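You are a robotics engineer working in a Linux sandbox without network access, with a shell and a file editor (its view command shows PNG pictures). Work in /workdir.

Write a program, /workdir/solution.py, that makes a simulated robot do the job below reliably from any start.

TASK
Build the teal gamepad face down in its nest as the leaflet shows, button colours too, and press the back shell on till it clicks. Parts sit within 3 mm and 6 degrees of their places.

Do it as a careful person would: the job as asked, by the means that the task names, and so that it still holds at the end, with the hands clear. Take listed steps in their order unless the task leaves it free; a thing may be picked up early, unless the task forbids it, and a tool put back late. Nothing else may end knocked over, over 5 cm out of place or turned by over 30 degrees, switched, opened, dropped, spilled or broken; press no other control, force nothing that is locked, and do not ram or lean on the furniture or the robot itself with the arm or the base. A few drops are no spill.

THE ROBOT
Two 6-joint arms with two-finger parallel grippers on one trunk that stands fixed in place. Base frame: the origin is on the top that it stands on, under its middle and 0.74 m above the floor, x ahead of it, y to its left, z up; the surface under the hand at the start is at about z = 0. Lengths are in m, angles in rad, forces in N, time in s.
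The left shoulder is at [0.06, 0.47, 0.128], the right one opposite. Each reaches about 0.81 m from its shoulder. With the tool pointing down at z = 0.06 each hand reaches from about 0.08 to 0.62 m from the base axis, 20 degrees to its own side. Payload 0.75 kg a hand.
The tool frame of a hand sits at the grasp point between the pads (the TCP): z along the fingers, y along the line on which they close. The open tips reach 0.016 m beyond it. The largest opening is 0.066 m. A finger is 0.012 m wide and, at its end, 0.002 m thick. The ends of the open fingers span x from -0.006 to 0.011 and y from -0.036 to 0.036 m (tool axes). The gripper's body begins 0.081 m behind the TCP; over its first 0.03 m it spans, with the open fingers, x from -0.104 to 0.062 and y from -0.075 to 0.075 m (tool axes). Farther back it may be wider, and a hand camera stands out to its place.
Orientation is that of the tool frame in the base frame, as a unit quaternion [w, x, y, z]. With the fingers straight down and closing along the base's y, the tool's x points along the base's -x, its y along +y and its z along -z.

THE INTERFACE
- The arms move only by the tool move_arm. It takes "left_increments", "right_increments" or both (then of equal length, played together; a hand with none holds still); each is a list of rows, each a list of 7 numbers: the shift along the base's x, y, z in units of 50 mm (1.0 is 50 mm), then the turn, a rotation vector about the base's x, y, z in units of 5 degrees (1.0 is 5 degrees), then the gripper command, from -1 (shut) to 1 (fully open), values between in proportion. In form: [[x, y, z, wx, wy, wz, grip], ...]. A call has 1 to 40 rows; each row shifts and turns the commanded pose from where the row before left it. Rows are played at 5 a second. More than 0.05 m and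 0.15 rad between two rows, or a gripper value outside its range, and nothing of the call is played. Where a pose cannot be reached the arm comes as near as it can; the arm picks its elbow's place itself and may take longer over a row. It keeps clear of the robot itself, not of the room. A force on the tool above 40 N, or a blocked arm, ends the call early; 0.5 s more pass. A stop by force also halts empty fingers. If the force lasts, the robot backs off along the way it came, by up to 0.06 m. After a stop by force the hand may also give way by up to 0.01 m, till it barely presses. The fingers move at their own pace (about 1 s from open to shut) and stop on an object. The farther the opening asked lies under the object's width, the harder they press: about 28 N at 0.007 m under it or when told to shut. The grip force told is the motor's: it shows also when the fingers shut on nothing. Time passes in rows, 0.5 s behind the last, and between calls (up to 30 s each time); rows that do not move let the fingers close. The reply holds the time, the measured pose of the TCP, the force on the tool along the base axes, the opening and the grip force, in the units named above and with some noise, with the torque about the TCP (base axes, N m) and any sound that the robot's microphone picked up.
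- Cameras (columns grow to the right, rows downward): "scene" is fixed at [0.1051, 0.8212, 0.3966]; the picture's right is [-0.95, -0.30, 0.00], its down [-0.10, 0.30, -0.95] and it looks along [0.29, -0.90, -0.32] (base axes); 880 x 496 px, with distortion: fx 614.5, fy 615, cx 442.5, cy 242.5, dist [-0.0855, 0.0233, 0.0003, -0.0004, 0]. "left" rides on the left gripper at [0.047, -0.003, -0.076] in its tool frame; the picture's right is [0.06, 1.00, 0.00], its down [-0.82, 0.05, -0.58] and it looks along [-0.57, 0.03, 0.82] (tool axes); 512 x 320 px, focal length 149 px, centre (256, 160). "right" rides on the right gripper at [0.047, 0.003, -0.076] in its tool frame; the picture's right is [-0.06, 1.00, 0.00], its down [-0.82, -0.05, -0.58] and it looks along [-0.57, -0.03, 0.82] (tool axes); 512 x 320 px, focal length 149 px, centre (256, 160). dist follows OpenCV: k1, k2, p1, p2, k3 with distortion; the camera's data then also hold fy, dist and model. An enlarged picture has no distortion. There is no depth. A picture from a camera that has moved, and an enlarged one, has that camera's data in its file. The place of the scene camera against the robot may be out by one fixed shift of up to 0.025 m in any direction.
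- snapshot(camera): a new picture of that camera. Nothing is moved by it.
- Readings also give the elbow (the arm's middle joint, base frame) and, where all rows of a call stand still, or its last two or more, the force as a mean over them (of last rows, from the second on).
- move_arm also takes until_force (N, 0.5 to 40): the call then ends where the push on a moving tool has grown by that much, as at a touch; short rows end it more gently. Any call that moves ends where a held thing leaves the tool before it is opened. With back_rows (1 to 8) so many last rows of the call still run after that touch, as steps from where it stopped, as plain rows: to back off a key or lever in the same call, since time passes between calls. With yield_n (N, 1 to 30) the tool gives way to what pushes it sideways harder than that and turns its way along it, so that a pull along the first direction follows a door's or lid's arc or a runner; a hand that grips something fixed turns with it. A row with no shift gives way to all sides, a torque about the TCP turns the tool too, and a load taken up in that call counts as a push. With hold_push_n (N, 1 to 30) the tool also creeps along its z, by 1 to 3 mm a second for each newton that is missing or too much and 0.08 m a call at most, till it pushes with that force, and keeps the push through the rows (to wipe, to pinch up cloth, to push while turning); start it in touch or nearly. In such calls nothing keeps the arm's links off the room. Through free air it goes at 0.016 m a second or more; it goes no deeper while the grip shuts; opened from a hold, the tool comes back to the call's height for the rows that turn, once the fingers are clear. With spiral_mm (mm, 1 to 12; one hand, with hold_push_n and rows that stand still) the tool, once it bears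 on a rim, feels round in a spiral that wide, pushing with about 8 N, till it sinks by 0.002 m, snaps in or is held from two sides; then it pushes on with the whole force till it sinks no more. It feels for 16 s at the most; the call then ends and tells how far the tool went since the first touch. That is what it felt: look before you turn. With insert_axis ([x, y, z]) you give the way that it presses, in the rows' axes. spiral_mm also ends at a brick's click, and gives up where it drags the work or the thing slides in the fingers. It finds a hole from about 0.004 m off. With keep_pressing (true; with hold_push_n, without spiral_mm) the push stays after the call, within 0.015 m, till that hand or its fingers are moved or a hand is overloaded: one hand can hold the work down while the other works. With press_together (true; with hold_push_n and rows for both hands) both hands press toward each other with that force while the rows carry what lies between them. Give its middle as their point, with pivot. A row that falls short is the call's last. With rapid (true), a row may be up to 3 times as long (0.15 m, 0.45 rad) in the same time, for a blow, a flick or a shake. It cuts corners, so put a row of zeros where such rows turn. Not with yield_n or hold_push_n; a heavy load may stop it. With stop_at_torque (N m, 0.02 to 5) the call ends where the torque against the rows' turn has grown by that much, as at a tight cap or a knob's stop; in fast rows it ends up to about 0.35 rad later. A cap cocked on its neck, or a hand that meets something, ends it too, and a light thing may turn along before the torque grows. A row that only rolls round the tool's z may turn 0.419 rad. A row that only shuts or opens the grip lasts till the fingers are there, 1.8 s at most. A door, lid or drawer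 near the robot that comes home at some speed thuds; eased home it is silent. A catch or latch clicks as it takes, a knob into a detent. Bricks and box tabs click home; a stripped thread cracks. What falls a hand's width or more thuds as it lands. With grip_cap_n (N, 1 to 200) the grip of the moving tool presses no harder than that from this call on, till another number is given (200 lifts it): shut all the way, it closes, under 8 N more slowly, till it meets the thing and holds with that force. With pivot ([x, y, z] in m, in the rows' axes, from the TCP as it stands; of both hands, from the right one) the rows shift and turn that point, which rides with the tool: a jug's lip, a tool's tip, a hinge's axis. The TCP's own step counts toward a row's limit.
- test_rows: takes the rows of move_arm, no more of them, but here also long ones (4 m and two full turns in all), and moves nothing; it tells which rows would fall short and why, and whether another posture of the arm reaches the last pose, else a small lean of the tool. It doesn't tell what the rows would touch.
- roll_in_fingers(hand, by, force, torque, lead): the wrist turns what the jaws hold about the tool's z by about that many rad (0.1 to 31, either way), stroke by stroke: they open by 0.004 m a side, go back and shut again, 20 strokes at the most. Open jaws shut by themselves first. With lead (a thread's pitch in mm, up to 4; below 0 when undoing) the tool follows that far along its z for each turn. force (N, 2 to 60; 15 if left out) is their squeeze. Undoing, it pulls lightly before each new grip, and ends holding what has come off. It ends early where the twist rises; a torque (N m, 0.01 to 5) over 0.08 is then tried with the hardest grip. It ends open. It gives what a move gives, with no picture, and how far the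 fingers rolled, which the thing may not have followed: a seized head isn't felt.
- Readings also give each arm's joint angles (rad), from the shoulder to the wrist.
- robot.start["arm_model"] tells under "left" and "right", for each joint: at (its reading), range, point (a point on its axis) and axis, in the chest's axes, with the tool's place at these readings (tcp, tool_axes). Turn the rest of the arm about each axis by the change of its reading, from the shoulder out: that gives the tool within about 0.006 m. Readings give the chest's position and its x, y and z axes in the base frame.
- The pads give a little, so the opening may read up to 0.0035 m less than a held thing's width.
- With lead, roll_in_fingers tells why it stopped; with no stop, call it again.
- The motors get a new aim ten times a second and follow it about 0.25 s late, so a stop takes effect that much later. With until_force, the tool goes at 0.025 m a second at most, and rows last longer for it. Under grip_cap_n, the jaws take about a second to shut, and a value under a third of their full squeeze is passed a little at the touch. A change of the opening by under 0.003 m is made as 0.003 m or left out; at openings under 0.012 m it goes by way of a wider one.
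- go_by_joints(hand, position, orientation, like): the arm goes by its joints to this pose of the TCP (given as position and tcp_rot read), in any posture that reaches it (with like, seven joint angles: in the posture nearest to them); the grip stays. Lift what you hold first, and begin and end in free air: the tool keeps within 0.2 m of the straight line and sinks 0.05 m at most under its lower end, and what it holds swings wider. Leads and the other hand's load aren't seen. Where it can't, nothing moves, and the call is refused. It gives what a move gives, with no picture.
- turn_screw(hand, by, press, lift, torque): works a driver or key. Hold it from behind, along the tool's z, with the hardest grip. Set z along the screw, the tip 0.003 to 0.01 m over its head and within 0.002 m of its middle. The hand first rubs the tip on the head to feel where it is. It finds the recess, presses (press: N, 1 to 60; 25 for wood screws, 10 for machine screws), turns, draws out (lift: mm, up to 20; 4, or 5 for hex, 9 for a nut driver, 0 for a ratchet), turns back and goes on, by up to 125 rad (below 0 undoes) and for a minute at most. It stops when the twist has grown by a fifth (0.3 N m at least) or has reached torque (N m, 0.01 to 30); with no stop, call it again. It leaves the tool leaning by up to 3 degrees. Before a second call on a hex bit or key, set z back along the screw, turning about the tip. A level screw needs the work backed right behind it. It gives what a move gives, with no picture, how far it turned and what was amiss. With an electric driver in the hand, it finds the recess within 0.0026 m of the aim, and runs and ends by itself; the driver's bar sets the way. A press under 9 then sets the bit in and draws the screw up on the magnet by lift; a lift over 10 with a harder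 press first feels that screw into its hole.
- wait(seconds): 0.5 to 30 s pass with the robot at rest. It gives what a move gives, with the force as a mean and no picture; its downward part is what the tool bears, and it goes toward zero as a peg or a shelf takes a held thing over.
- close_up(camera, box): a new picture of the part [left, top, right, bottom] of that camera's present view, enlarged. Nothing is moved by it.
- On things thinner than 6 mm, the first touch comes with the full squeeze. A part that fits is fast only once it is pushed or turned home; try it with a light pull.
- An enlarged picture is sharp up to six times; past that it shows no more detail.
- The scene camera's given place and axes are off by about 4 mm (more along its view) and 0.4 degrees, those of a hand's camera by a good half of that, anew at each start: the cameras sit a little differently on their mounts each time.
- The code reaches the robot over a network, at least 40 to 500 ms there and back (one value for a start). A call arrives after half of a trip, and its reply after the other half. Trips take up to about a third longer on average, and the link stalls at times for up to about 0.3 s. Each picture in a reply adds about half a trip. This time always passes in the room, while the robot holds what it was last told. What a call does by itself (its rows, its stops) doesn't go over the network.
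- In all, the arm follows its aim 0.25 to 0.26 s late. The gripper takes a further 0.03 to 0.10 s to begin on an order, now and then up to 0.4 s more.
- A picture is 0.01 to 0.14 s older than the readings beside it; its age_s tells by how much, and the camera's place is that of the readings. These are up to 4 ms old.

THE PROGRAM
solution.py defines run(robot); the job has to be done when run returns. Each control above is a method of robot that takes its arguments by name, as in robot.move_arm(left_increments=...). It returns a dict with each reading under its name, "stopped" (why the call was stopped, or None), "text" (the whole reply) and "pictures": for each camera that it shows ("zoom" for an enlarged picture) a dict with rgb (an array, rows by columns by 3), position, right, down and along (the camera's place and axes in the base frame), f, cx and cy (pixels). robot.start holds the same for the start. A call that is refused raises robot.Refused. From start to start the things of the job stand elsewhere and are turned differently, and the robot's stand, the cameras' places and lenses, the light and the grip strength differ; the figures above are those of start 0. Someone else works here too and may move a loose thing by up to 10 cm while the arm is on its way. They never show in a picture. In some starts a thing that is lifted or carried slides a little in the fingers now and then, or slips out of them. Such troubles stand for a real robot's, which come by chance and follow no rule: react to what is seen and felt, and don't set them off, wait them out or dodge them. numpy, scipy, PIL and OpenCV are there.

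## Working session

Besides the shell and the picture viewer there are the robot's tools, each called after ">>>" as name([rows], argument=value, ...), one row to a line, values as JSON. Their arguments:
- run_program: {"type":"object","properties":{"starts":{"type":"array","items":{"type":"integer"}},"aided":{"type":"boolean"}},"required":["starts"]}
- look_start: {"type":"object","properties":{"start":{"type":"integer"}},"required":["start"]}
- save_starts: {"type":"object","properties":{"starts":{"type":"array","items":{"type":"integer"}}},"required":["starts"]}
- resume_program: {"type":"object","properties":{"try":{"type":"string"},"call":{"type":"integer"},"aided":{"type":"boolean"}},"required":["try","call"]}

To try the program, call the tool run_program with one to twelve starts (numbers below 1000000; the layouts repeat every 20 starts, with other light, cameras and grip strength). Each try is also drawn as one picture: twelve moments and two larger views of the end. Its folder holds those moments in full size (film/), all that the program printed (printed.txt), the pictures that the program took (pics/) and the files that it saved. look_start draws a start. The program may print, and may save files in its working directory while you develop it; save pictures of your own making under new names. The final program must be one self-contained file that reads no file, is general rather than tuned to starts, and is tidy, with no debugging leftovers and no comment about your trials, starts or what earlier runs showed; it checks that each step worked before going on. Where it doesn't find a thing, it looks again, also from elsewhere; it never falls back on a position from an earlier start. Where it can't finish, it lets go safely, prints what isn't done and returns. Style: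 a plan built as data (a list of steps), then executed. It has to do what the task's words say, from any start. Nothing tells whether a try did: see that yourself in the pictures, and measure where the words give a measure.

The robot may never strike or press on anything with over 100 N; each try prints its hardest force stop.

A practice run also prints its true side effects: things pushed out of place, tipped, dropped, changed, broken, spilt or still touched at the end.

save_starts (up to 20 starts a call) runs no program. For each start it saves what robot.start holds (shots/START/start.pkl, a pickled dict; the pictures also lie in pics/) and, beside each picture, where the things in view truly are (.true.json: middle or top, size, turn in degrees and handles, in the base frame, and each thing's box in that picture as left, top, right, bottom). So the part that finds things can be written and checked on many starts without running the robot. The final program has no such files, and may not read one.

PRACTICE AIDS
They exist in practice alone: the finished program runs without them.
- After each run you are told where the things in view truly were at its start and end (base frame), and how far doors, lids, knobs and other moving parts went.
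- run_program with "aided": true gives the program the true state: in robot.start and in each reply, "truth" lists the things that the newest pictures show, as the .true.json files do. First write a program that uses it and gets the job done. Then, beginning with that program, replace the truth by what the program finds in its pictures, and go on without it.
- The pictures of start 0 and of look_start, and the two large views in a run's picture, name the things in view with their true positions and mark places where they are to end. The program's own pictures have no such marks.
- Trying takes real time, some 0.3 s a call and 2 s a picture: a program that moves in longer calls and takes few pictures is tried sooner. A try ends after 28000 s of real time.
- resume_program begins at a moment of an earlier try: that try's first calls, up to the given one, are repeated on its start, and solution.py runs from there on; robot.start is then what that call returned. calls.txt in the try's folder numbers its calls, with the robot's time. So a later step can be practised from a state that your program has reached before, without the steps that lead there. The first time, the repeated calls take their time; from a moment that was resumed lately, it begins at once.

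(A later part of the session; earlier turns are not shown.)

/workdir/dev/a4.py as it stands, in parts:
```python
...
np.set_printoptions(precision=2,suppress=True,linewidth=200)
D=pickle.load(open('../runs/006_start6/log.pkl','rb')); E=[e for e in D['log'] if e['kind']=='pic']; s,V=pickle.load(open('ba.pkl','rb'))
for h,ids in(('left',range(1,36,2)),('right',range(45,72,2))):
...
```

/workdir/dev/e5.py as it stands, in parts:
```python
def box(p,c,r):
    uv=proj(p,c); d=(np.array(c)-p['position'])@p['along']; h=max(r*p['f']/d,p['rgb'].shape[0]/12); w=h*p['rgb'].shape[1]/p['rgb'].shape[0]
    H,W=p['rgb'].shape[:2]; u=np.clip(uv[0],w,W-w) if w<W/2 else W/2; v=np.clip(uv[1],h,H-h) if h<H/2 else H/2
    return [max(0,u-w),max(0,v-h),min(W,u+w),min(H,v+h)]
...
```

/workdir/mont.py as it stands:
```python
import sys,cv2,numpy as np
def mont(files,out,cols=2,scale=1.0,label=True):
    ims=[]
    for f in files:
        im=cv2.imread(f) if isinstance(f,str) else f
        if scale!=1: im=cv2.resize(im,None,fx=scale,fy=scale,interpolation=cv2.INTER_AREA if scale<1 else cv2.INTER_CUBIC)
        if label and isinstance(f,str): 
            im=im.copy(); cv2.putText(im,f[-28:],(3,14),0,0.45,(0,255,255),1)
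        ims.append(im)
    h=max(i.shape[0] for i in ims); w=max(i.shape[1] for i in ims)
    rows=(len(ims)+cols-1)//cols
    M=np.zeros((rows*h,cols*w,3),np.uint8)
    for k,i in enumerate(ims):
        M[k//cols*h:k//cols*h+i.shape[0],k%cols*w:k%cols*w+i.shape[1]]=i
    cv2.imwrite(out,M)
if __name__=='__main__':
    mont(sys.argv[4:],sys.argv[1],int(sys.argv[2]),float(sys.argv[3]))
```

View /workdir/v/a.png

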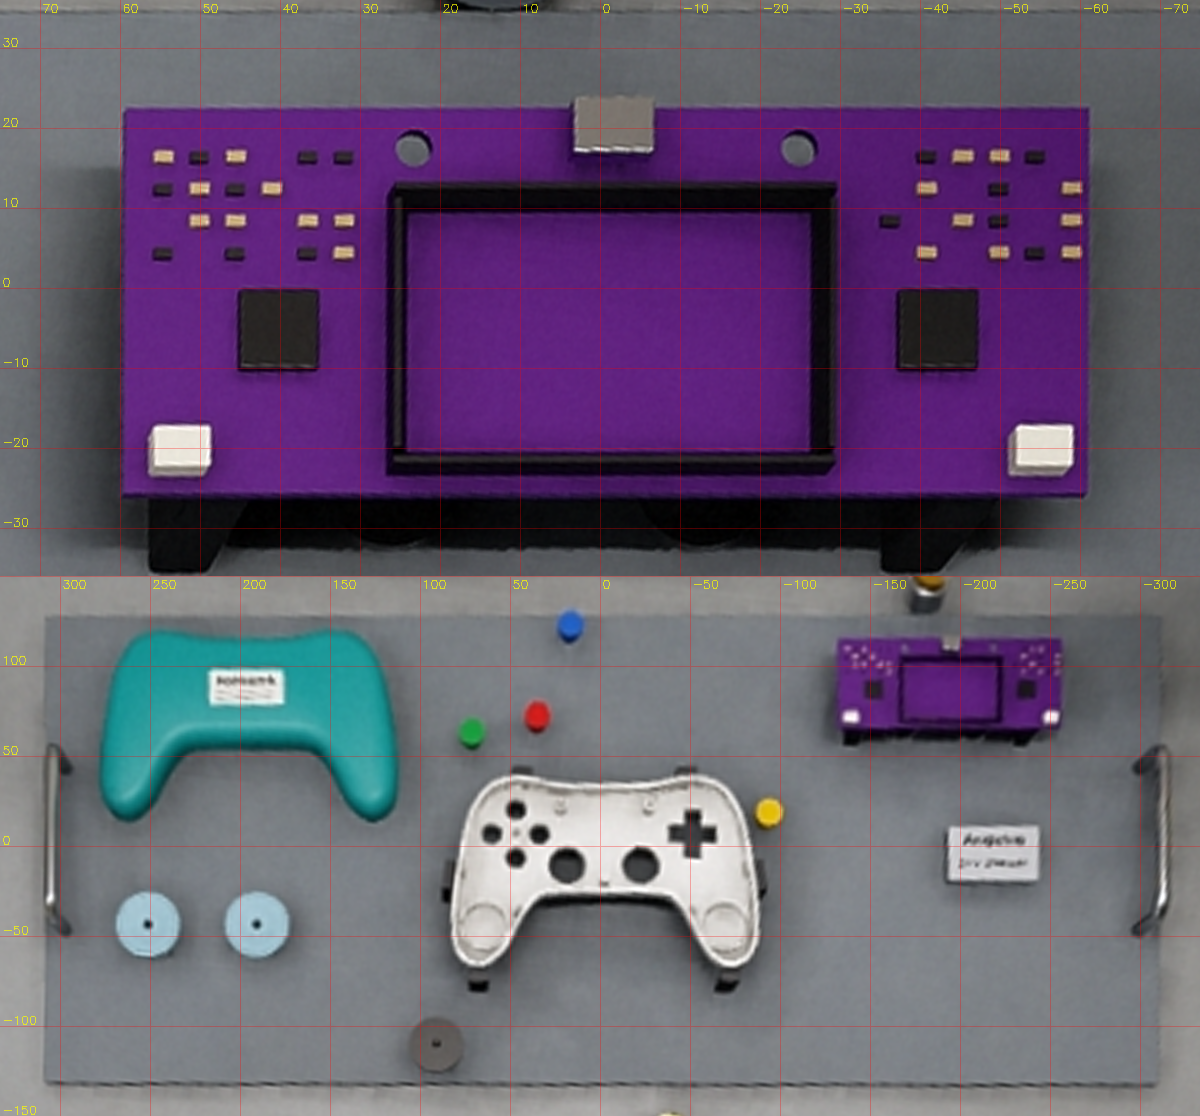

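```bash
mkdir -p /workdir/src; cd /workdir/src; cat > p1_geometry.py <<'E'
"""Build the teal gamepad in its nest, as its leaflet shows.

Lengths are in mm. A pose is a 4x4 matrix in the base frame. Every part has a small
model (convex pieces and edges) that is fitted to enlarged hand camera pictures. The
arms are calibrated on the front shell, grasps are planned against a height map of the
bench, and each part is measured in the fingers before it is set in and checked after.
"""
from dataclasses import dataclass, field

import cv2
import numpy as np
from scipy.interpolate import CubicSpline
from scipy.optimize import least_squares
from scipy.spatial import ConvexHull
from scipy.spatial.transform import Rotation

X, Y, Z = np.eye(3)


class Trouble(Exception):
    """A step did not work out; the message says how."""


# ----------------------------------------------------------------------------- geometry

def pose_of(shift=(0, 0, 0), turn=(0, 0, 0)):
    """The pose with this shift and rotation vector (rad); both may be stacks."""
    shift, turn = np.broadcast_arrays(np.asarray(shift, float), np.asarray(turn, float))
    pose = np.zeros(shift.shape[:-1] + (4, 4))
    turns = Rotation.from_rotvec(turn.reshape(-1, 3).copy()).as_matrix()
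    pose[..., :3, :3] = turns.reshape(shift.shape[:-1] + (3, 3))
    pose[..., :3, 3] = shift
    pose[..., 3, 3] = 1
    return pose


def turned(axis, degrees):
    return pose_of(turn=np.radians(np.asarray(degrees, float))[..., None] * axis)


def pose_from_axes(axes, place):
    """The pose whose x, y and z axes are the given (rounded) rows."""
    u, _, v = np.linalg.svd(np.array(axes, float).T)
    pose = pose_of(place)
    pose[:3, :3] = u @ v
    return pose


inv = np.linalg.inv


def apply(pose, points):
    return np.asarray(points, float) @ pose[:3, :3].T + pose[:3, 3]


def unit(v):
    return v / np.maximum(np.linalg.norm(v, axis=-1, keepdims=True), 1e-9)


def norm(v):
    return float(np.linalg.norm(v))


def moved(pose, step):
    """The pose shifted by step[:3] and turned about its own origin by step[3:], in base axes."""
    new = pose_of(pose[:3, 3] + step[:3], step[3:])
    new[:3, :3] = new[:3, :3] @ pose[:3, :3]
    return new


def raised(pose, height):
    return pose_of(height * Z) @ pose


def gap(pose, start):
    """The step that moves start to pose."""
    turn = Rotation.from_matrix(pose[:3, :3] @ start[:3, :3].T).as_rotvec()
    return np.r_[pose[:3, 3] - start[:3, 3], turn]


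def tilt_of(pose):
    return np.degrees(np.arccos(np.clip(pose[..., 2, 2], -1, 1)))


def heading_of(direction):
    return np.degrees(np.arctan2(direction[1], direction[0]))


def angle_about(axis, a, b):
    """The signed angle from a to b, seen along the axis."""
    along = (a @ axis) * (b @ axis)
    return np.arctan2(np.cross(a, b) @ axis, (a * b).sum(-1) - along)


def circle(radius, centre=(0, 0), corners=40):
    angle = np.arange(corners) * 2 * np.pi / corners
    return np.c_[np.cos(angle), np.sin(angle)] * radius + centre


def rectangle(half_x, half_y, centre=(0, 0)):
    return np.array([(1, 1), (-1, 1), (-1, -1), (1, -1)]) * [half_x, half_y] + np.array(centre, float)


def plus_sign(reach, half, centre=(0, 0)):
    arm = np.array([(reach, -half), (reach, half), (half, half)], float)
    quarter = np.array([(0, 1), (-1, 0)])
    return np.vstack([arm @ np.linalg.matrix_power(quarter, k) for k in range(4)]) + centre


def rings_of(outline, levels):
    """Copies of a counter-clockwise outline, one for each (inset, height)."""
    along = unit(np.roll(outline, -1, 0) - outline)
    out = np.c_[along[:, 1], -along[:, 0]]
    before = np.roll(out, 1, 0)
    mitre = (out + before) / (1 + (out * before).sum(1, keepdims=True))
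    return np.array([np.c_[outline - inset * mitre, np.full(len(outline), z)] for inset, z in levels])


class Solid:
    """A convex piece; `coloured` tells whether it shows its part's colour."""

    def __init__(self, points, coloured=True):
        points = np.reshape(points, (-1, 3)).astype(float)
        hull = ConvexHull(points)
        self.points = points[hull.vertices]
        self.planes = np.unique(hull.equations.round(4), axis=0)
        self.coloured = coloured

    def span(self, origin, rays):
        """Where origin + t * ray enters and leaves the piece; it enters later if it misses."""
        slope = rays @ self.planes[:, :3].T
        slope = np.where(abs(slope) < 1e-9, 1e-9, slope)
        t = -(origin @ self.planes[:, :3].T + self.planes[:, 3]) / slope
        return np.where(slope < 0, t, -np.inf).max(-1), np.where(slope > 0, t, np.inf).min(-1)


def prism(outline, low, high, coloured=True):
    return Solid(rings_of(outline, [(0, low), (0, high)]), coloured)


def colour_key(rgb):
    """Weights of red, green and blue that answer to this colour and not to grey."""
    chroma = np.array(rgb, float) - np.mean(rgb)
    return unit(chroma)


LIGHT = np.ones(3) / 3
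EDGE = np.dtype([("at", float, 3), ("along", float, 3), ("upper", float, 3), ("lower", float, 3),
                 ("key", float, 3), ("signed", bool), ("ridge", bool)])


def edges_of(outline, levels, key, ridges=(), signed=True, outlines=True, spacing=1.2):
    """Sample points on the edges of a body lofted through the levels.

    An edge counts where it is part of the body's outline, and the rings named in `ridges`
    also wherever the face above them shows. Across a signed edge the key falls outward.
    """
    rings = rings_of(outline, levels)
    forward = np.roll(rings, -1, 1) - rings
    upward = rings[1:] - rings[:-1]
    sides = unit(np.cross(forward[:-1], upward))
    faces = np.concatenate([[-Z + 0 * rings[0]], sides, [Z + 0 * rings[0]]])
    lines = [(rings[k], forward[k], faces[k + 1], faces[k], k in ridges)
             for k in range(len(rings)) if outlines or k in ridges]
    if outlines:
        lines += [(rings[k], upward[k], np.roll(sides[k], 1, 0), sides[k], False) for k in range(len(sides))]
    samples = []
    for starts, runs, uppers, lowers, ridge in lines:
        for start, run, upper, lower in zip(starts, runs, uppers, lowers):
            count = max(1, round(norm(run) / spacing))
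            samples += [(start + run * (k + 0.5) / count, unit(run), upper, lower, key, signed, ridge)
                        for k in range(count)]
    return np.array(samples, EDGE)


def marking(outline, height, key, spacing=1.2):
    """The border of a flat patch that faces up."""
    return edges_of(outline, [(0, height)], key, ridges=[0], outlines=False, spacing=spacing)
E
cat > p2_models.py <<'E'


# ------------------------------------------------------------------------------- models

@dataclass(eq=False)
class Model:
    """The shape and looks of a thing, with its origin in the middle of its underside."""
    solids: list
    edges: np.ndarray
    colour: object = None       # (hue, hue tolerance, least saturation), "dark" or "light"

    def __post_init__(self):
        self.points = np.vstack([solid.points for solid in self.solids])
        self.middle = (self.points.min(0) + self.points.max(0)) / 2
        self.radius = np.linalg.norm(self.points - self.middle, axis=1).max()


BOARD_TOP, FLOOR, RIM, TAB_TOP = 6.0, 25.0, 33.0, 42.0
PCB_SEAT, PCB_THICK, FRAME_TOP, STICK_LENGTH, STAND_TOP = 34.0, 1.6, 5.6, 25.0, 32.0
CLUSTER, CROSS_HOLE = np.array([0.0, 48.0]), np.array([0.0, -48.0])
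BUTTON_HOLES = {"far": (13, 48), "left": (0, 61), "near": (-13, 48), "right": (0, 35)}
CUPS = [(-51, 65), (-51, -65)]
HALF_OUTLINE = np.array([
    (24.11, 0), (24.16, 11.57), (24.65, 24.49), (26.72, 34.36), (28.64, 45.34), (26.87, 56.14),
    (22.04, 64.51), (13.03, 71.19), (-0.87, 76.2), (-14.76, 78.94), (-32.63, 81.66), (-50.55, 82.71),
    (-61.41, 81.74), (-68.88, 78.06), (-74.04, 68.67), (-70.37, 59.32), (-62.05, 52.3), (-51.92, 46.98),
    (-42.18, 41.08), (-35.6, 33.44), (-34.3, 22.49), (-33.99, 10.58), (-34.17, 0)])
BUTTON_COLOURS = {"red": ((200, 25, 25), (0, 14, 0.55)), "yellow": ((230, 180, 10), (47, 12, 0.6)),
                  "green": ((25, 160, 65), (138, 20, 0.5)), "blue": ((20, 80, 200), (219, 16, 0.55))}
TEAL = (177, 14, 0.45)


def gamepad_outline(corners):
    loop = np.vstack([HALF_OUTLINE, HALF_OUTLINE[-2:0:-1] * [1, -1], HALF_OUTLINE[:1]])
    length = np.r_[0, np.cumsum(np.linalg.norm(np.diff(loop, axis=0), axis=1))]
    return CubicSpline(length, loop, bc_type="periodic")(np.arange(corners) * length[-1] / corners)


def gamepad_pieces(levels):
    """A body with the gamepad's outline, as a waist and two handles."""
    outline = gamepad_outline(120)
    rings = rings_of(outline, levels)
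    x, y = outline.T
    regions = [abs(y) < 32] + [(side * y > 30) & (x > -37) for side in (1, -1)] \
        + [(side * y > 30) & (x < -30) for side in (1, -1)]
    return [Solid(rings[:, region]) for region in regions]


def front_shell_model():
    """The front shell; its frame is also the work board's, with z = 0 on the bench."""
    holes = [circle(5.6, centre, 24) for centre in BUTTON_HOLES.values()]
    holes += [circle(10.2, (-17, y), 32) for y in (20, -20)] + [plus_sign(13.27, 4.77, CROSS_HOLE)]
    edges = [marking(hole[::-1], FLOOR, LIGHT, 2) for hole in holes]
    edges.append(marking(gamepad_outline(220), RIM, LIGHT, 3))
    return Model(gamepad_pieces([(0, 22), (0, FLOOR)]), np.concatenate(edges), "light")


def shell_fittings():
    """What stands on the front shell's floor, and the nest around it."""
    def wall(outline, thickness, top):
        rings = rings_of(outline, [(0, FLOOR), (thickness, FLOOR), (0, top), (thickness, top)])
        return [Solid(rings[:, [k - 1, k]]) for k in range(len(outline))]

    solids = wall(gamepad_outline(56), 2.2, RIM) + [prism(circle(2, CLUSTER, 8), FLOOR, 33.5),
                                                   prism(circle(3, (-25.5, 0), 8), FLOOR, PCB_SEAT)]
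    for side in (1, -1):
        solids += wall(circle(13.5, (-51, 65 * side), 12), 1.8, 31)
        solids += [prism(circle(3.5, (13, 24 * side), 8), FLOOR, PCB_SEAT),
                   prism(circle(2, (13, 24 * side), 8), PCB_SEAT, 41)]
        for half, (x, y), low, high in [((1, 4), (25, 43), FLOOR, TAB_TOP), ((4, 1.5), (-21, 76), FLOOR, TAB_TOP),
                                        ((3.5, 2.5), (-44.5, 46), FLOOR, TAB_TOP), ((3, 6), (32, 45), 0, 31),
                                        ((8, 3.5), (-24, 84), 0, 31), ((3, 5.5), (-78, 68), 0, 31)]:
            solids.append(prism(rectangle(*half, (x, y * side)), low, high))
    return solids


def board_fittings():
    """The work board with its handles, the pads' pedestals and the main board's stands."""
    solids = [prism(rectangle(130, 310), 0, BOARD_TOP)]
    solids += [prism(rectangle(54, 5, (0, y)), BOARD_TOP, 44) for y in (300, -300)]
    solids += [prism(circle(12, (-45, y), 12), BOARD_TOP, 14) for y in (190, 250)]
    solids += [prism(rectangle(23, 4, (80, y)), BOARD_TOP, STAND_TOP) for y in (-140, -230)]
    return solids


def button_model(name):
    rgb, colour = BUTTON_COLOURS[name]
    levels = [(2.7, 0), (1.7, 1), (1.7, 9), (0, 9), (0, 13)]
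    solids = [Solid(rings_of(circle(7, corners=24), part)) for part in (levels[:3], levels[3:])]
    return Model(solids, edges_of(circle(7), levels, colour_key(rgb), ridges=[4], spacing=0.8), colour)


def cross_model():
    solids = [prism(circle(15, corners=24), 9, 13), prism(rectangle(13, 4.5), 0, 9),
              prism(rectangle(4.5, 13), 0, 9), prism(circle(1.8, corners=8), 13, 17)]
    edges = [edges_of(circle(15, corners=60), [(0, 9), (0, 13)], -LIGHT),
             edges_of(plus_sign(13, 4.5), [(0, 0), (0, 9)], -LIGHT, spacing=0.6)]
    return Model(solids, np.concatenate(edges), "dark")


def pad_model():
    key = colour_key((140, 190, 215)) + LIGHT / 2
    edges = [edges_of(circle(17.5, corners=72), [(0, 0), (0, 4)], key, ridges=[1]),
             marking(circle(2.6, corners=20)[::-1], 4, key)]
    return Model([prism(circle(17.5, corners=24), 0, 4)], np.concatenate(edges), (197, 16, 0.17))


def motor_model():
    angle = np.radians(np.linspace(-100, 100, 21))
    weight = 9 * np.c_[np.cos(angle), np.sin(angle)]
    can = [(0, 0), (0, 14), (1, 15)]
    edges = [edges_of(circle(11, corners=48), can, LIGHT, ridges=[1], signed=False),
             edges_of(weight, [(0, 16), (0, 21)], colour_key((190, 140, 30)), spacing=0.9)]
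    solids = [Solid(rings_of(circle(11, corners=24), can), False), prism(weight, 16, 21)]
    return Model(solids, np.concatenate(edges), (41, 14, 0.5))


def main_board_model():
    """The main board, with z = 0 on its underside; the thumbsticks hang below."""
    key = colour_key((105, 30, 135))
    plate, frame = rectangle(24, 60), rectangle(17.3, 27.3, (-4, 0))
    edges = [edges_of(plate, [(0, 0), (0, PCB_THICK)], key, spacing=2.5),
             edges_of(frame, [(0, PCB_THICK), (0, FRAME_TOP)], -key, spacing=2.5)]
    solids = [prism(plate, 0, PCB_THICK)]
    walls = rings_of(frame, [(0, PCB_THICK), (2, PCB_THICK), (0, FRAME_TOP), (0.7, FRAME_TOP)])
    solids += [Solid(walls[:, [k - 1, k]], False) for k in range(4)]
    for side in (1, -1):
        edges += [marking(circle(2.3, (19, 24 * side), 10)[::-1], PCB_THICK, key),
                  marking(rectangle(5, 5, (-4, 41 * side))[::-1], PCB_THICK + 1, key, 2.5)]
        solids += [prism(rectangle(2.5, 3.5, (-19.5, 54 * side)), PCB_THICK, 5, False),
                   prism(rectangle(5, 5, (-4, 41 * side)), PCB_THICK, PCB_THICK + 1, False),
                   prism(rectangle(8, 8, (-11, 20 * side)), -7, 0, False),
                   prism(circle(8.5, (-11, 20 * side), 12), -STICK_LENGTH, -21, False),
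                   prism(circle(4, (-11, 20 * side), 8), -21, -7, False)]
    solids.append(prism(rectangle(3.5, 5, (21, 0)), PCB_THICK, 4.8, False))
    return Model(solids, np.concatenate(edges), (282, 22, 0.4))


def battery_model():
    edges = edges_of(rectangle(15, 25), [(0, 0), (0, 8.5), (0.5, 9)], LIGHT, ridges=[1], signed=False)
    return Model([prism(rectangle(15, 25), 0, 9)], edges, "light")


BACK_PROFILE = [(0, 0), (0, 6), (0.9, 10.6), (3.5, 14.5), (7.4, 17.1), (11, 18)]


def back_shell_model():
    key = colour_key((10, 150, 145))
    edges = [edges_of(gamepad_outline(160), BACK_PROFILE, key, spacing=4),
             marking(rectangle(9, 20, (-3, 0))[::-1], 18, key, 2)]
    return Model(gamepad_pieces(BACK_PROFILE), np.concatenate(edges), TEAL)


FINGER_LEVELS = [(0, 6, 0, 1.2), (20, 13.6, 2.4, 12), (45, 23, 5.5, 23.5), (60, 28.5, 7, 29),
                 (97, 22, 8, 30)]     # back from the tip: half width, inner face, outer face


def finger_rings(opening, side):
    """One finger in the tool frame, whose origin is taken midway between the very tips."""
    return np.array([[(x, side * (opening / 2 + y), -back) for x, y in
                      [(half, inner), (half, outer), (-half, outer), (-half, inner)]]
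                     for back, half, inner, outer in FINGER_LEVELS])


def fingers_model(opening):
    """Both fingers, with the edges near their tips that stand out against the bench."""
    samples, solids = [], []
    for side in (1, -1):
        rings = finger_rings(opening, side)
        solids.append(Solid(rings))
        for start, end in [(rings[0, 3], rings[0, 0]), (rings[0, 1], rings[1, 1]), (rings[1, 3], rings[0, 3])]:
            samples += [(start + (end - start) * k, -side * unit(end - start), X - Z, -X + Z, -LIGHT, True, False)
                        for k in np.linspace(0.1, 0.9, 14)]
    return Model(solids, np.array(samples, EDGE))
E
cat > p3_vision.py <<'E'


# ------------------------------------------------------------------------------- vision

class View:
    """A picture with its camera's pose, and the things that may hide others in it."""

    def __init__(self, picture, camera, balance, covers=()):
        self.rgb = picture["rgb"].astype(np.float32) * balance.astype(np.float32)
        self.f, self.centre = picture["f"], np.array([picture["cx"], picture["cy"]])
        self.size = np.array(self.rgb.shape[1::-1])
        self.camera = camera
        self.covers = list(covers)      # (solids, pose)
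        self.blurs = {}

    def project(self, points):
        local = apply(inv(self.camera), points)
        return local[..., :2] / np.maximum(local[..., 2:], 1.0) * self.f + self.centre

    def scale_at(self, point):
        """Pixels per mm."""
        return self.f / max((point - self.camera[:3, 3]) @ self.camera[:3, 2], 1.0)

    def point_at(self, pixel, height):
        """Where the line of sight through a pixel meets a level plane."""
        ray = self.camera[:3, :3] @ np.r_[(np.asarray(pixel) - self.centre) / self.f, 1]
        return self.camera[:3, 3] + ray * (height - self.camera[2, 3]) / min(ray[2], -1e-3)

    def inside(self, pixels, margin=2):
        return ((pixels > margin) & (pixels < self.size - margin)).all(-1)

    def sample(self, pixels, blur=0, image=None):
        if image is None:
            if blur not in self.blurs:
                self.blurs[blur] = cv2.GaussianBlur(self.rgb, (0, 0), blur) if blur else self.rgb
            image = self.blurs[blur]
        at = (pixels - 0.5).astype(np.float32)
        return cv2.remap(image, at[..., 0], at[..., 1], cv2.INTER_LINEAR, borderMode=cv2.BORDER_REPLICATE)

    def blocked(self, points, things, near=0.0, far=1.0):
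        """Which lines of sight meet one of the things between these fractions of the way."""
        hit = np.zeros(len(points), bool)
        for solids, pose in things:
            eye = apply(inv(pose), self.camera[:3, 3])
            rays = apply(inv(pose), points) - eye
            for solid in solids:
                enter, leave = solid.span(eye, rays)
                hit |= (enter < leave) & (enter < far) & (leave > near)
        return hit

    def silhouette(self, solids, pose, shrink=1.0, corner=(0, 0), shape=None, whole=False):
        """A picture that is 1 where the coloured pieces (or all of them) show."""
        image = np.zeros(shape or self.rgb.shape[:2], np.uint8)
        points = [apply(pose, solid.points) for solid in solids]
        eye = self.camera[:3, 3]
        order = sorted(range(len(solids)), key=lambda k: -norm(points[k].mean(0) - eye))
        for k in order:
            pixels = np.clip(self.project(points[k]) / shrink - corner - 0.5, -4000, 4000)
            hull = cv2.convexHull(np.round(pixels * 8).astype(np.int32))
            cv2.fillConvexPoly(image, hull, int(whole or solids[k].coloured), shift=3)
        return image

    def covered(self):
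        mask = np.zeros(self.rgb.shape[:2], np.uint8)
        for solids, pose in self.covers:
            mask |= self.silhouette(solids, pose, whole=True)
        return cv2.dilate(mask, np.ones((3, 3), np.uint8)) > 0

    def likeness(self, colour):
        """From -1 to 1 for each pixel: how much it looks like the colour."""
        rgb = cv2.GaussianBlur(self.rgb, (0, 0), 0.8)
        hue, saturation, value = cv2.split(cv2.cvtColor(rgb, cv2.COLOR_RGB2HSV))
        free = ~self.covered()
        if colour in ("dark", "light"):
            grey = free & (saturation < 0.25)
            ratio = np.log((value + 5) / (np.median(value[grey]) + 5 if grey.any() else 128))
            score = (-ratio - 0.3) / 0.2 if colour == "dark" else (ratio - 0.15) / 0.1
            score = np.minimum(score, (0.2 * value + 12 - saturation * value) / 5)
        else:
            middle, tolerance, least = colour
            score = np.minimum((tolerance - abs((hue - middle + 180) % 360 - 180)) / 4, (saturation - least) / 0.06)
            score = np.minimum(score, (saturation * value - 14) / 5)
        return np.where(free, np.clip(score, -1, 1), 0).astype(np.float32)


def visible_edges(model, pose, view):
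    """The model's edge samples that the view shows, and for each a direction across it."""
    edges = model.edges
    sight = apply(inv(pose), view.camera[:3, 3]) - edges["at"]
    upper, lower = ((edges[face] * sight).sum(1) > 0 for face in ("upper", "lower"))
    keep = np.where(edges["ridge"], upper | lower & (edges["upper"] * edges["lower"]).any(1), upper != lower)
    keep &= upper | ((edges["upper"] * edges["lower"]).sum(1) > -0.99)
    edges, upper, sight = edges[keep], upper[keep], sight[keep]
    across = np.cross(edges["along"], np.where(upper[:, None], edges["upper"], -edges["lower"]))
    aside = unit(np.cross(edges["along"], sight))
    aside *= np.sign((aside * across).sum(1, keepdims=True))
    beside = apply(pose, edges["at"] + 0.3 * aside + 0.8 * unit(sight))
    keep = view.inside(view.project(beside), 3)
    keep &= ~view.blocked(beside, [(model.solids, pose)] + view.covers)
    keep &= ~view.blocked(apply(pose, edges["at"] - 0.5 * aside), view.covers)
    if model.colour == "dark":
        keep &= ~view.blocked(apply(pose, edges["at"] + aside), [(model.solids, pose)] + view.covers, far=9)
    return edges[keep], aside[keep]


def match_edges(edges, aside, pose, view, reach):
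    """For each edge sample: its normal in the picture, the edge found along it, and its strength."""
    pixels = view.project(apply(pose, edges["at"]))
    along = unit(view.project(apply(pose, edges["at"] + 0.1 * edges["along"])) - pixels)
    normal = np.c_[-along[:, 1], along[:, 0]]
    normal *= np.sign(((view.project(apply(pose, edges["at"] + 0.1 * aside)) - pixels) * normal).sum(1))[:, None]
    pace = max(0.5, reach / 10)
    offsets = np.arange(-np.ceil(reach / pace) - 3, np.ceil(reach / pace) + 4) * pace
    line = pixels[:, None] + normal[:, None] * offsets[:, None]
    profile = sum(view.sample(line + k * pace * along[:, None], int(pace)) for k in (-3, 0, 3)) / 3
    profile = (profile * edges["key"][:, None]).sum(2)
    fall = profile[:, :-4] - profile[:, 4:]
    fall = np.where(edges["signed"][:, None], fall, abs(fall))
    offsets = offsets[2:-2]
    peak = (fall[:, 1:-1] >= fall[:, :-2]) & (fall[:, 1:-1] > fall[:, 2:])
    merit = peak * np.sqrt(np.maximum(fall[:, 1:-1], 0)) * np.exp(-0.5 * (offsets[1:-1] / reach) ** 2)
    best, rows = merit.argmax(1) + 1, np.arange(len(edges))
    before, top, after = (fall[rows, best + k] for k in (-1, 0, 1))
    offset = offsets[best] + pace * 0.5 * (before - after) / np.minimum(before - 2 * top + after, -1e-6)
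    strength = np.clip((top - 3) / 9, 0, 1) * (merit.max(1) > 0)
    return normal, pixels + normal * np.clip(offset, -2 * reach, 2 * reach)[:, None], strength


@dataclass
class Fit:
    pose: np.ndarray
    quality: float = 0.0    # the share of the edges in view that were found where the model has them
    count: int = 0          # edge samples in view


def belief(pose, shift, turn, axes=np.eye(3)):
    """A prior on a pose: spreads in mm and degrees, along and about the given axes (columns)."""
    weights = np.zeros((6, 6))
    weights[:3, :3] = axes.T / np.broadcast_to(shift, 3)[:, None]
    weights[3:, 3:] = axes.T / np.radians(np.broadcast_to(turn, 3))[:, None]
    return pose, weights.T @ weights


def refine(model, pose, views, reaches, prior):
    """Fit the model's edges to the views, looking as far (mm) as each reach says in turn."""
    expected, firmness = prior
    found = total = 0
    for reach in reaches:
        matches = []
        for view in views:
            edges, aside = visible_edges(model, pose, view)
            if len(edges) >= 8:
                scale = view.scale_at(apply(pose, model.middle))
                span = max(2.0, reach * scale)
                matches.append((view, edges["at"], span, scale, *match_edges(edges, aside, pose, view, span)))
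        for _ in range(5):
            normal_matrix, pull = firmness.copy(), -firmness @ gap(pose, expected)
            found = total = 0
            for view, at, span, scale, normal, target, strength in matches:
                points = apply(pose, at)
                miss = ((target - view.project(points)) * normal).sum(1)
                local = apply(inv(view.camera), points)
                slope = np.c_[normal, -(normal * local[:, :2]).sum(1) / local[:, 2]] * view.f / local[:, 2:]
                slope = slope @ view.camera[:3, :3].T
                slope = np.c_[slope, np.cross(points - pose[:3, 3], slope)]
                spread = max(0.5, span / 5)
                weight = strength / (1 + (miss / spread) ** 2) / spread ** 2 * min(1, 60 / len(at))
                normal_matrix += slope.T @ (slope * weight[:, None])
                pull += slope.T @ (weight * miss)
                found += (np.minimum(1, 2 * strength) * (abs(miss) < max(0.8, 0.2 * scale))).sum()
                total += len(at)
            pose = moved(pose, np.linalg.solve(normal_matrix, pull))
    return Fit(pose, found / max(total, 1), total)


def overlap(model, pose, view, likeness):
    """How well the model's colour covers the matching pixels around it, up to 1."""
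    shape = view.silhouette(model.solids, pose) > 0
    grow = max(3, int(4 * view.scale_at(apply(pose, model.middle))))
    around = cv2.dilate(view.silhouette(model.solids, pose, whole=True), np.ones((2 * grow + 1,) * 2, np.uint8)) > 0
    seen = likeness > 0
    return (shape & seen).sum() / max(1, (around & seen | shape & (likeness < 0)).sum())


def slide(model, poses, view, likeness, reach):
    """Slide each pose on its level, by up to `reach`, onto matching pixels; the best come first."""
    middle = np.mean([apply(pose, model.middle) for pose in poses], axis=0)
    scale = view.scale_at(middle)
    shrink = max(1.0, model.radius * scale / 32)
    small = cv2.resize(likeness, None, fx=1 / shrink, fy=1 / shrink, interpolation=cv2.INTER_AREA)
    play = int(reach * scale / shrink) + 1
    half = int(1.6 * model.radius * scale / shrink) + 2
    results = []
    for pose in poses:
        centre = apply(pose, model.middle)
        pixel = view.project(centre)
        corner = np.round(pixel / shrink) - half
        shape = view.silhouette(model.solids, pose, shrink, corner, (2 * half, 2 * half)).astype(np.float32)
        window = cv2.warpAffine(small, np.c_[np.eye(2), play - corner], (2 * (half + play),) * 2,
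                                flags=cv2.INTER_NEAREST, borderValue=-0.3)
        _, score, _, best = cv2.minMaxLoc(cv2.matchTemplate(window, shape, cv2.TM_CCORR))
        shift = view.point_at(pixel + (np.array(best) - play) * shrink, centre[2]) - centre
        results.append((score, pose_of(shift) @ pose))
    return [pose for _, pose in sorted(results, key=lambda result: -result[0])]
E
cat > /workdir/dev/dv.py <<'E'
"""dev helpers: loads the sources into this namespace"""
import glob,pickle,sys,os
sys.path.insert(0,'/workdir')
for _f in sorted(glob.glob('/workdir/src/p*.py')): exec(compile(open(_f).read(),_f,'exec'))
from mont import mont
np.set_printoptions(precision=2,suppress=True,linewidth=200)
def campose(p): return pose_from_axes([p['right'],p['down'],p['along']],np.array(p['position'])*1e3)
def draw(view,items,s=2,gam=0.7,text='',crop=None):
    im=(255*np.clip(view.rgb[...,::-1]/255,0,1)**gam).astype(np.uint8); im=cv2.resize(im,None,fx=s,fy=s,interpolation=cv2.INTER_CUBIC)
    for model,pose in items:
        if isinstance(model,list):
            for so in model:
                h=cv2.convexHull(np.round((view.project(apply(pose,so.points))*s-0.5)*8).astype(np.int32)); cv2.polylines(im,[h],True,(0,200,255),1,cv2.LINE_AA,3)
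            continue
        e,a=visible_edges(model,pose,view)
        if len(e)==0: continue
        n,t,st=match_edges(e,a,pose,view,3); uv=view.project(apply(pose,e['at'])); miss=abs(((t-uv)*n).sum(1))
        for p,m,w in zip(uv,miss,st): cv2.circle(im,tuple(np.round((p*s-0.5)*8).astype(int)),6,(0,255,0) if m<1 and w>0.3 else (255,0,255),-1,cv2.LINE_AA,3)
    cv2.putText(im,text,(3,14),0,0.45,(0,255,255),1)
    return im
def pics(run): return [e for e in pickle.load(open(run+'/log.pkl','rb'))['log'] if e['kind']=='pic']
def ps(T): return f"{T[:3,3]} tilt {tilt_of(T):.1f} yaw {heading_of(T[:3,0]):.1f}"
E
cd ../dev; cat > t1.py <<'E'
from dv import *
P=pics('../runs/009_start0'); ims=[]
NOM={'left':pose_from_axes([[0.0575,0.9983,0],[-0.8209,0.0473,-0.5694],[-0.5681,0.033,0.822]],[47,-3,-92])}
for i in (6,7,11,17,21):
    e=P[i]; h=e['h']; r=e['r']; q=r[h+'_tcp_rot']; T=pose_of(np.array(r[h+'_position'])*1e3,Rotation.from_quat([*q[1:],q[0]]).as_rotvec())@pose_of(16*Z)
    cam=inv(T)@campose(e['pic']); v=View(e['pic'],cam,np.ones(3)); m=fingers_model(r[h+'_gripper_width']*1e3)
    f=refine(m,np.eye(4),[v],[3,2,1,.5,.5],belief(np.eye(4),3,0.3)); print(i,cam[:3,3],f.quality,f.count,gap(f.pose,np.eye(4))*[1,1,1,57,57,57])
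    ims.append(draw(v,[(m.solids,f.pose),(m,f.pose)],s=1.5,gam=0.5))
mont(ims[:4],'../v/a.png',2)
E
python3 t1.py
```

```text
6 [ 47.07  -3.47 -91.02] 0.4211857642656491 84 [ 5.15 -0.82 -2.8   0.05  0.08 -0.03]
7 [ 47.1   -3.46 -90.93] 0.42857142857142855 77 [ 5.46 -0.94 -2.03 -0.01  0.06  0.01]
11 [ 47.25  -3.41 -90.85] 0.5 84 [ 5.17 -1.77  0.32 -0.31 -0.05  0.31]
17 [ 46.86   1.89 -91.63] 0.5128205128205128 78 [ 2.74 -0.89 -1.49  0.43 -0.12 -0.34]
21 [ 47.27   2.42 -91.5 ] 0.5119047619047619 84 [ 3.1  -0.69 -1.46  0.23 -0.08 -0.32]
```

View /workdir/v/a.png

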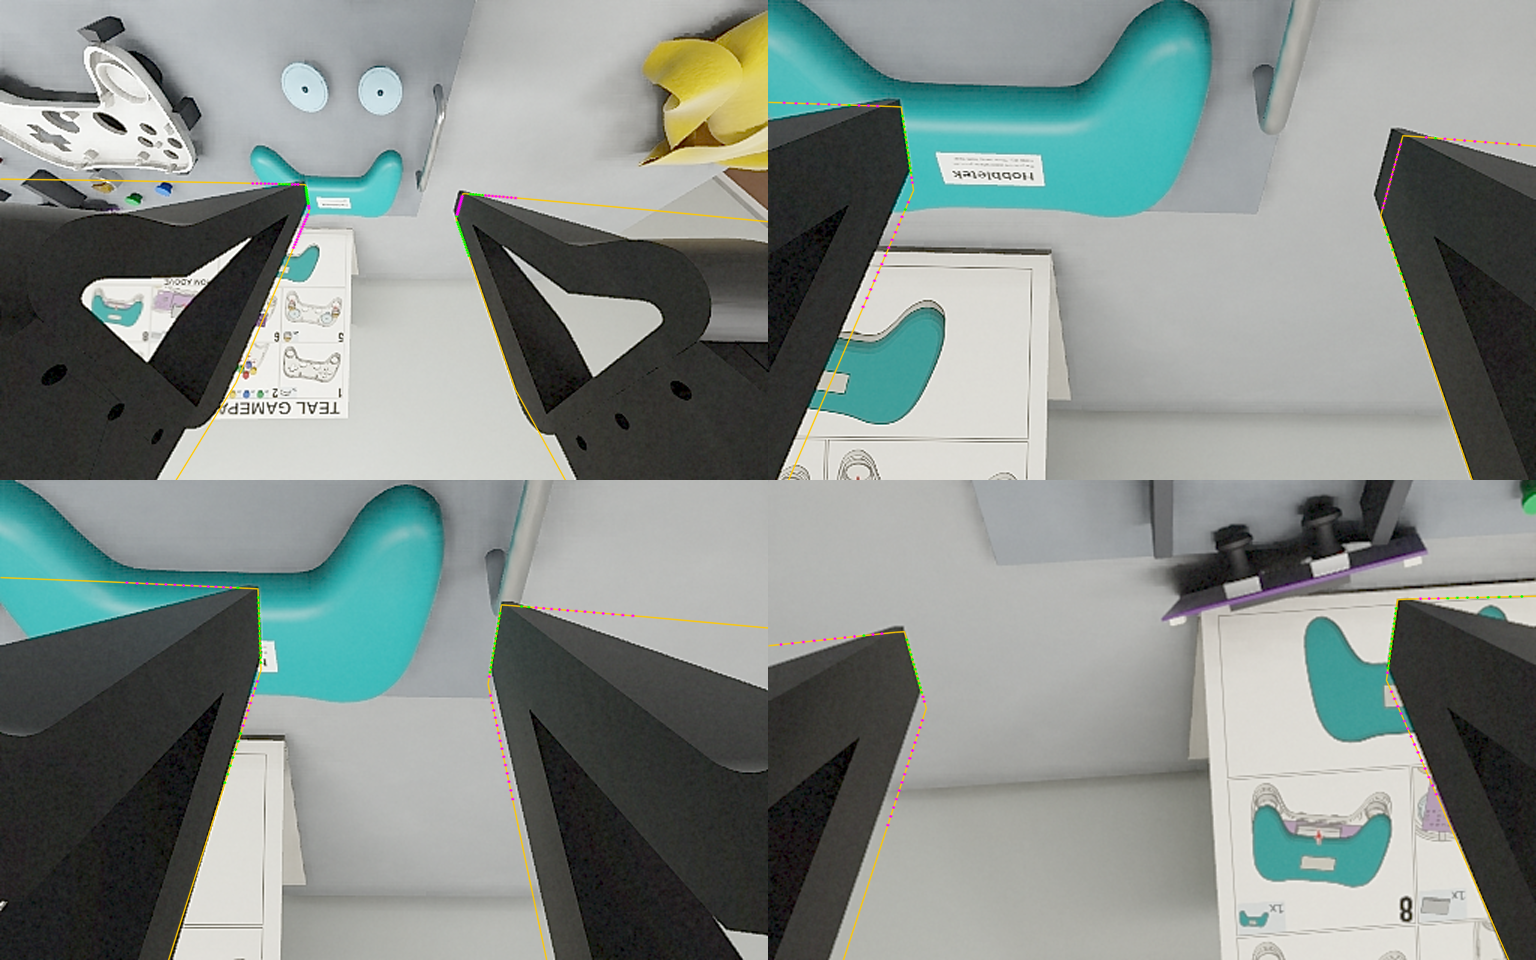

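```bash
cd /workdir; ls; ls src dev runs; wc -l src/*
```

```text
dev
mont.py
pics
runs
shots
solution.py
src
start0
v
dev:
a1.py
a2.py
a3.py
a4.py
ba.pkl
ba.py
base0.py
dv.py
e1.py
e2.py
e3.py
e4.py
e5.py
kin.py
rect.py
show.py
t1.py

runs:
002_start0
003_start6
004_start6
005_start6
006_start6
007_start6
008_start0
009_start0

src:
p1_geometry.py
p2_models.py
p3_vision.py
  178 src/p1_geometry.py
  174 src/p2_models.py
  204 src/p3_vision.py
  556 total
```

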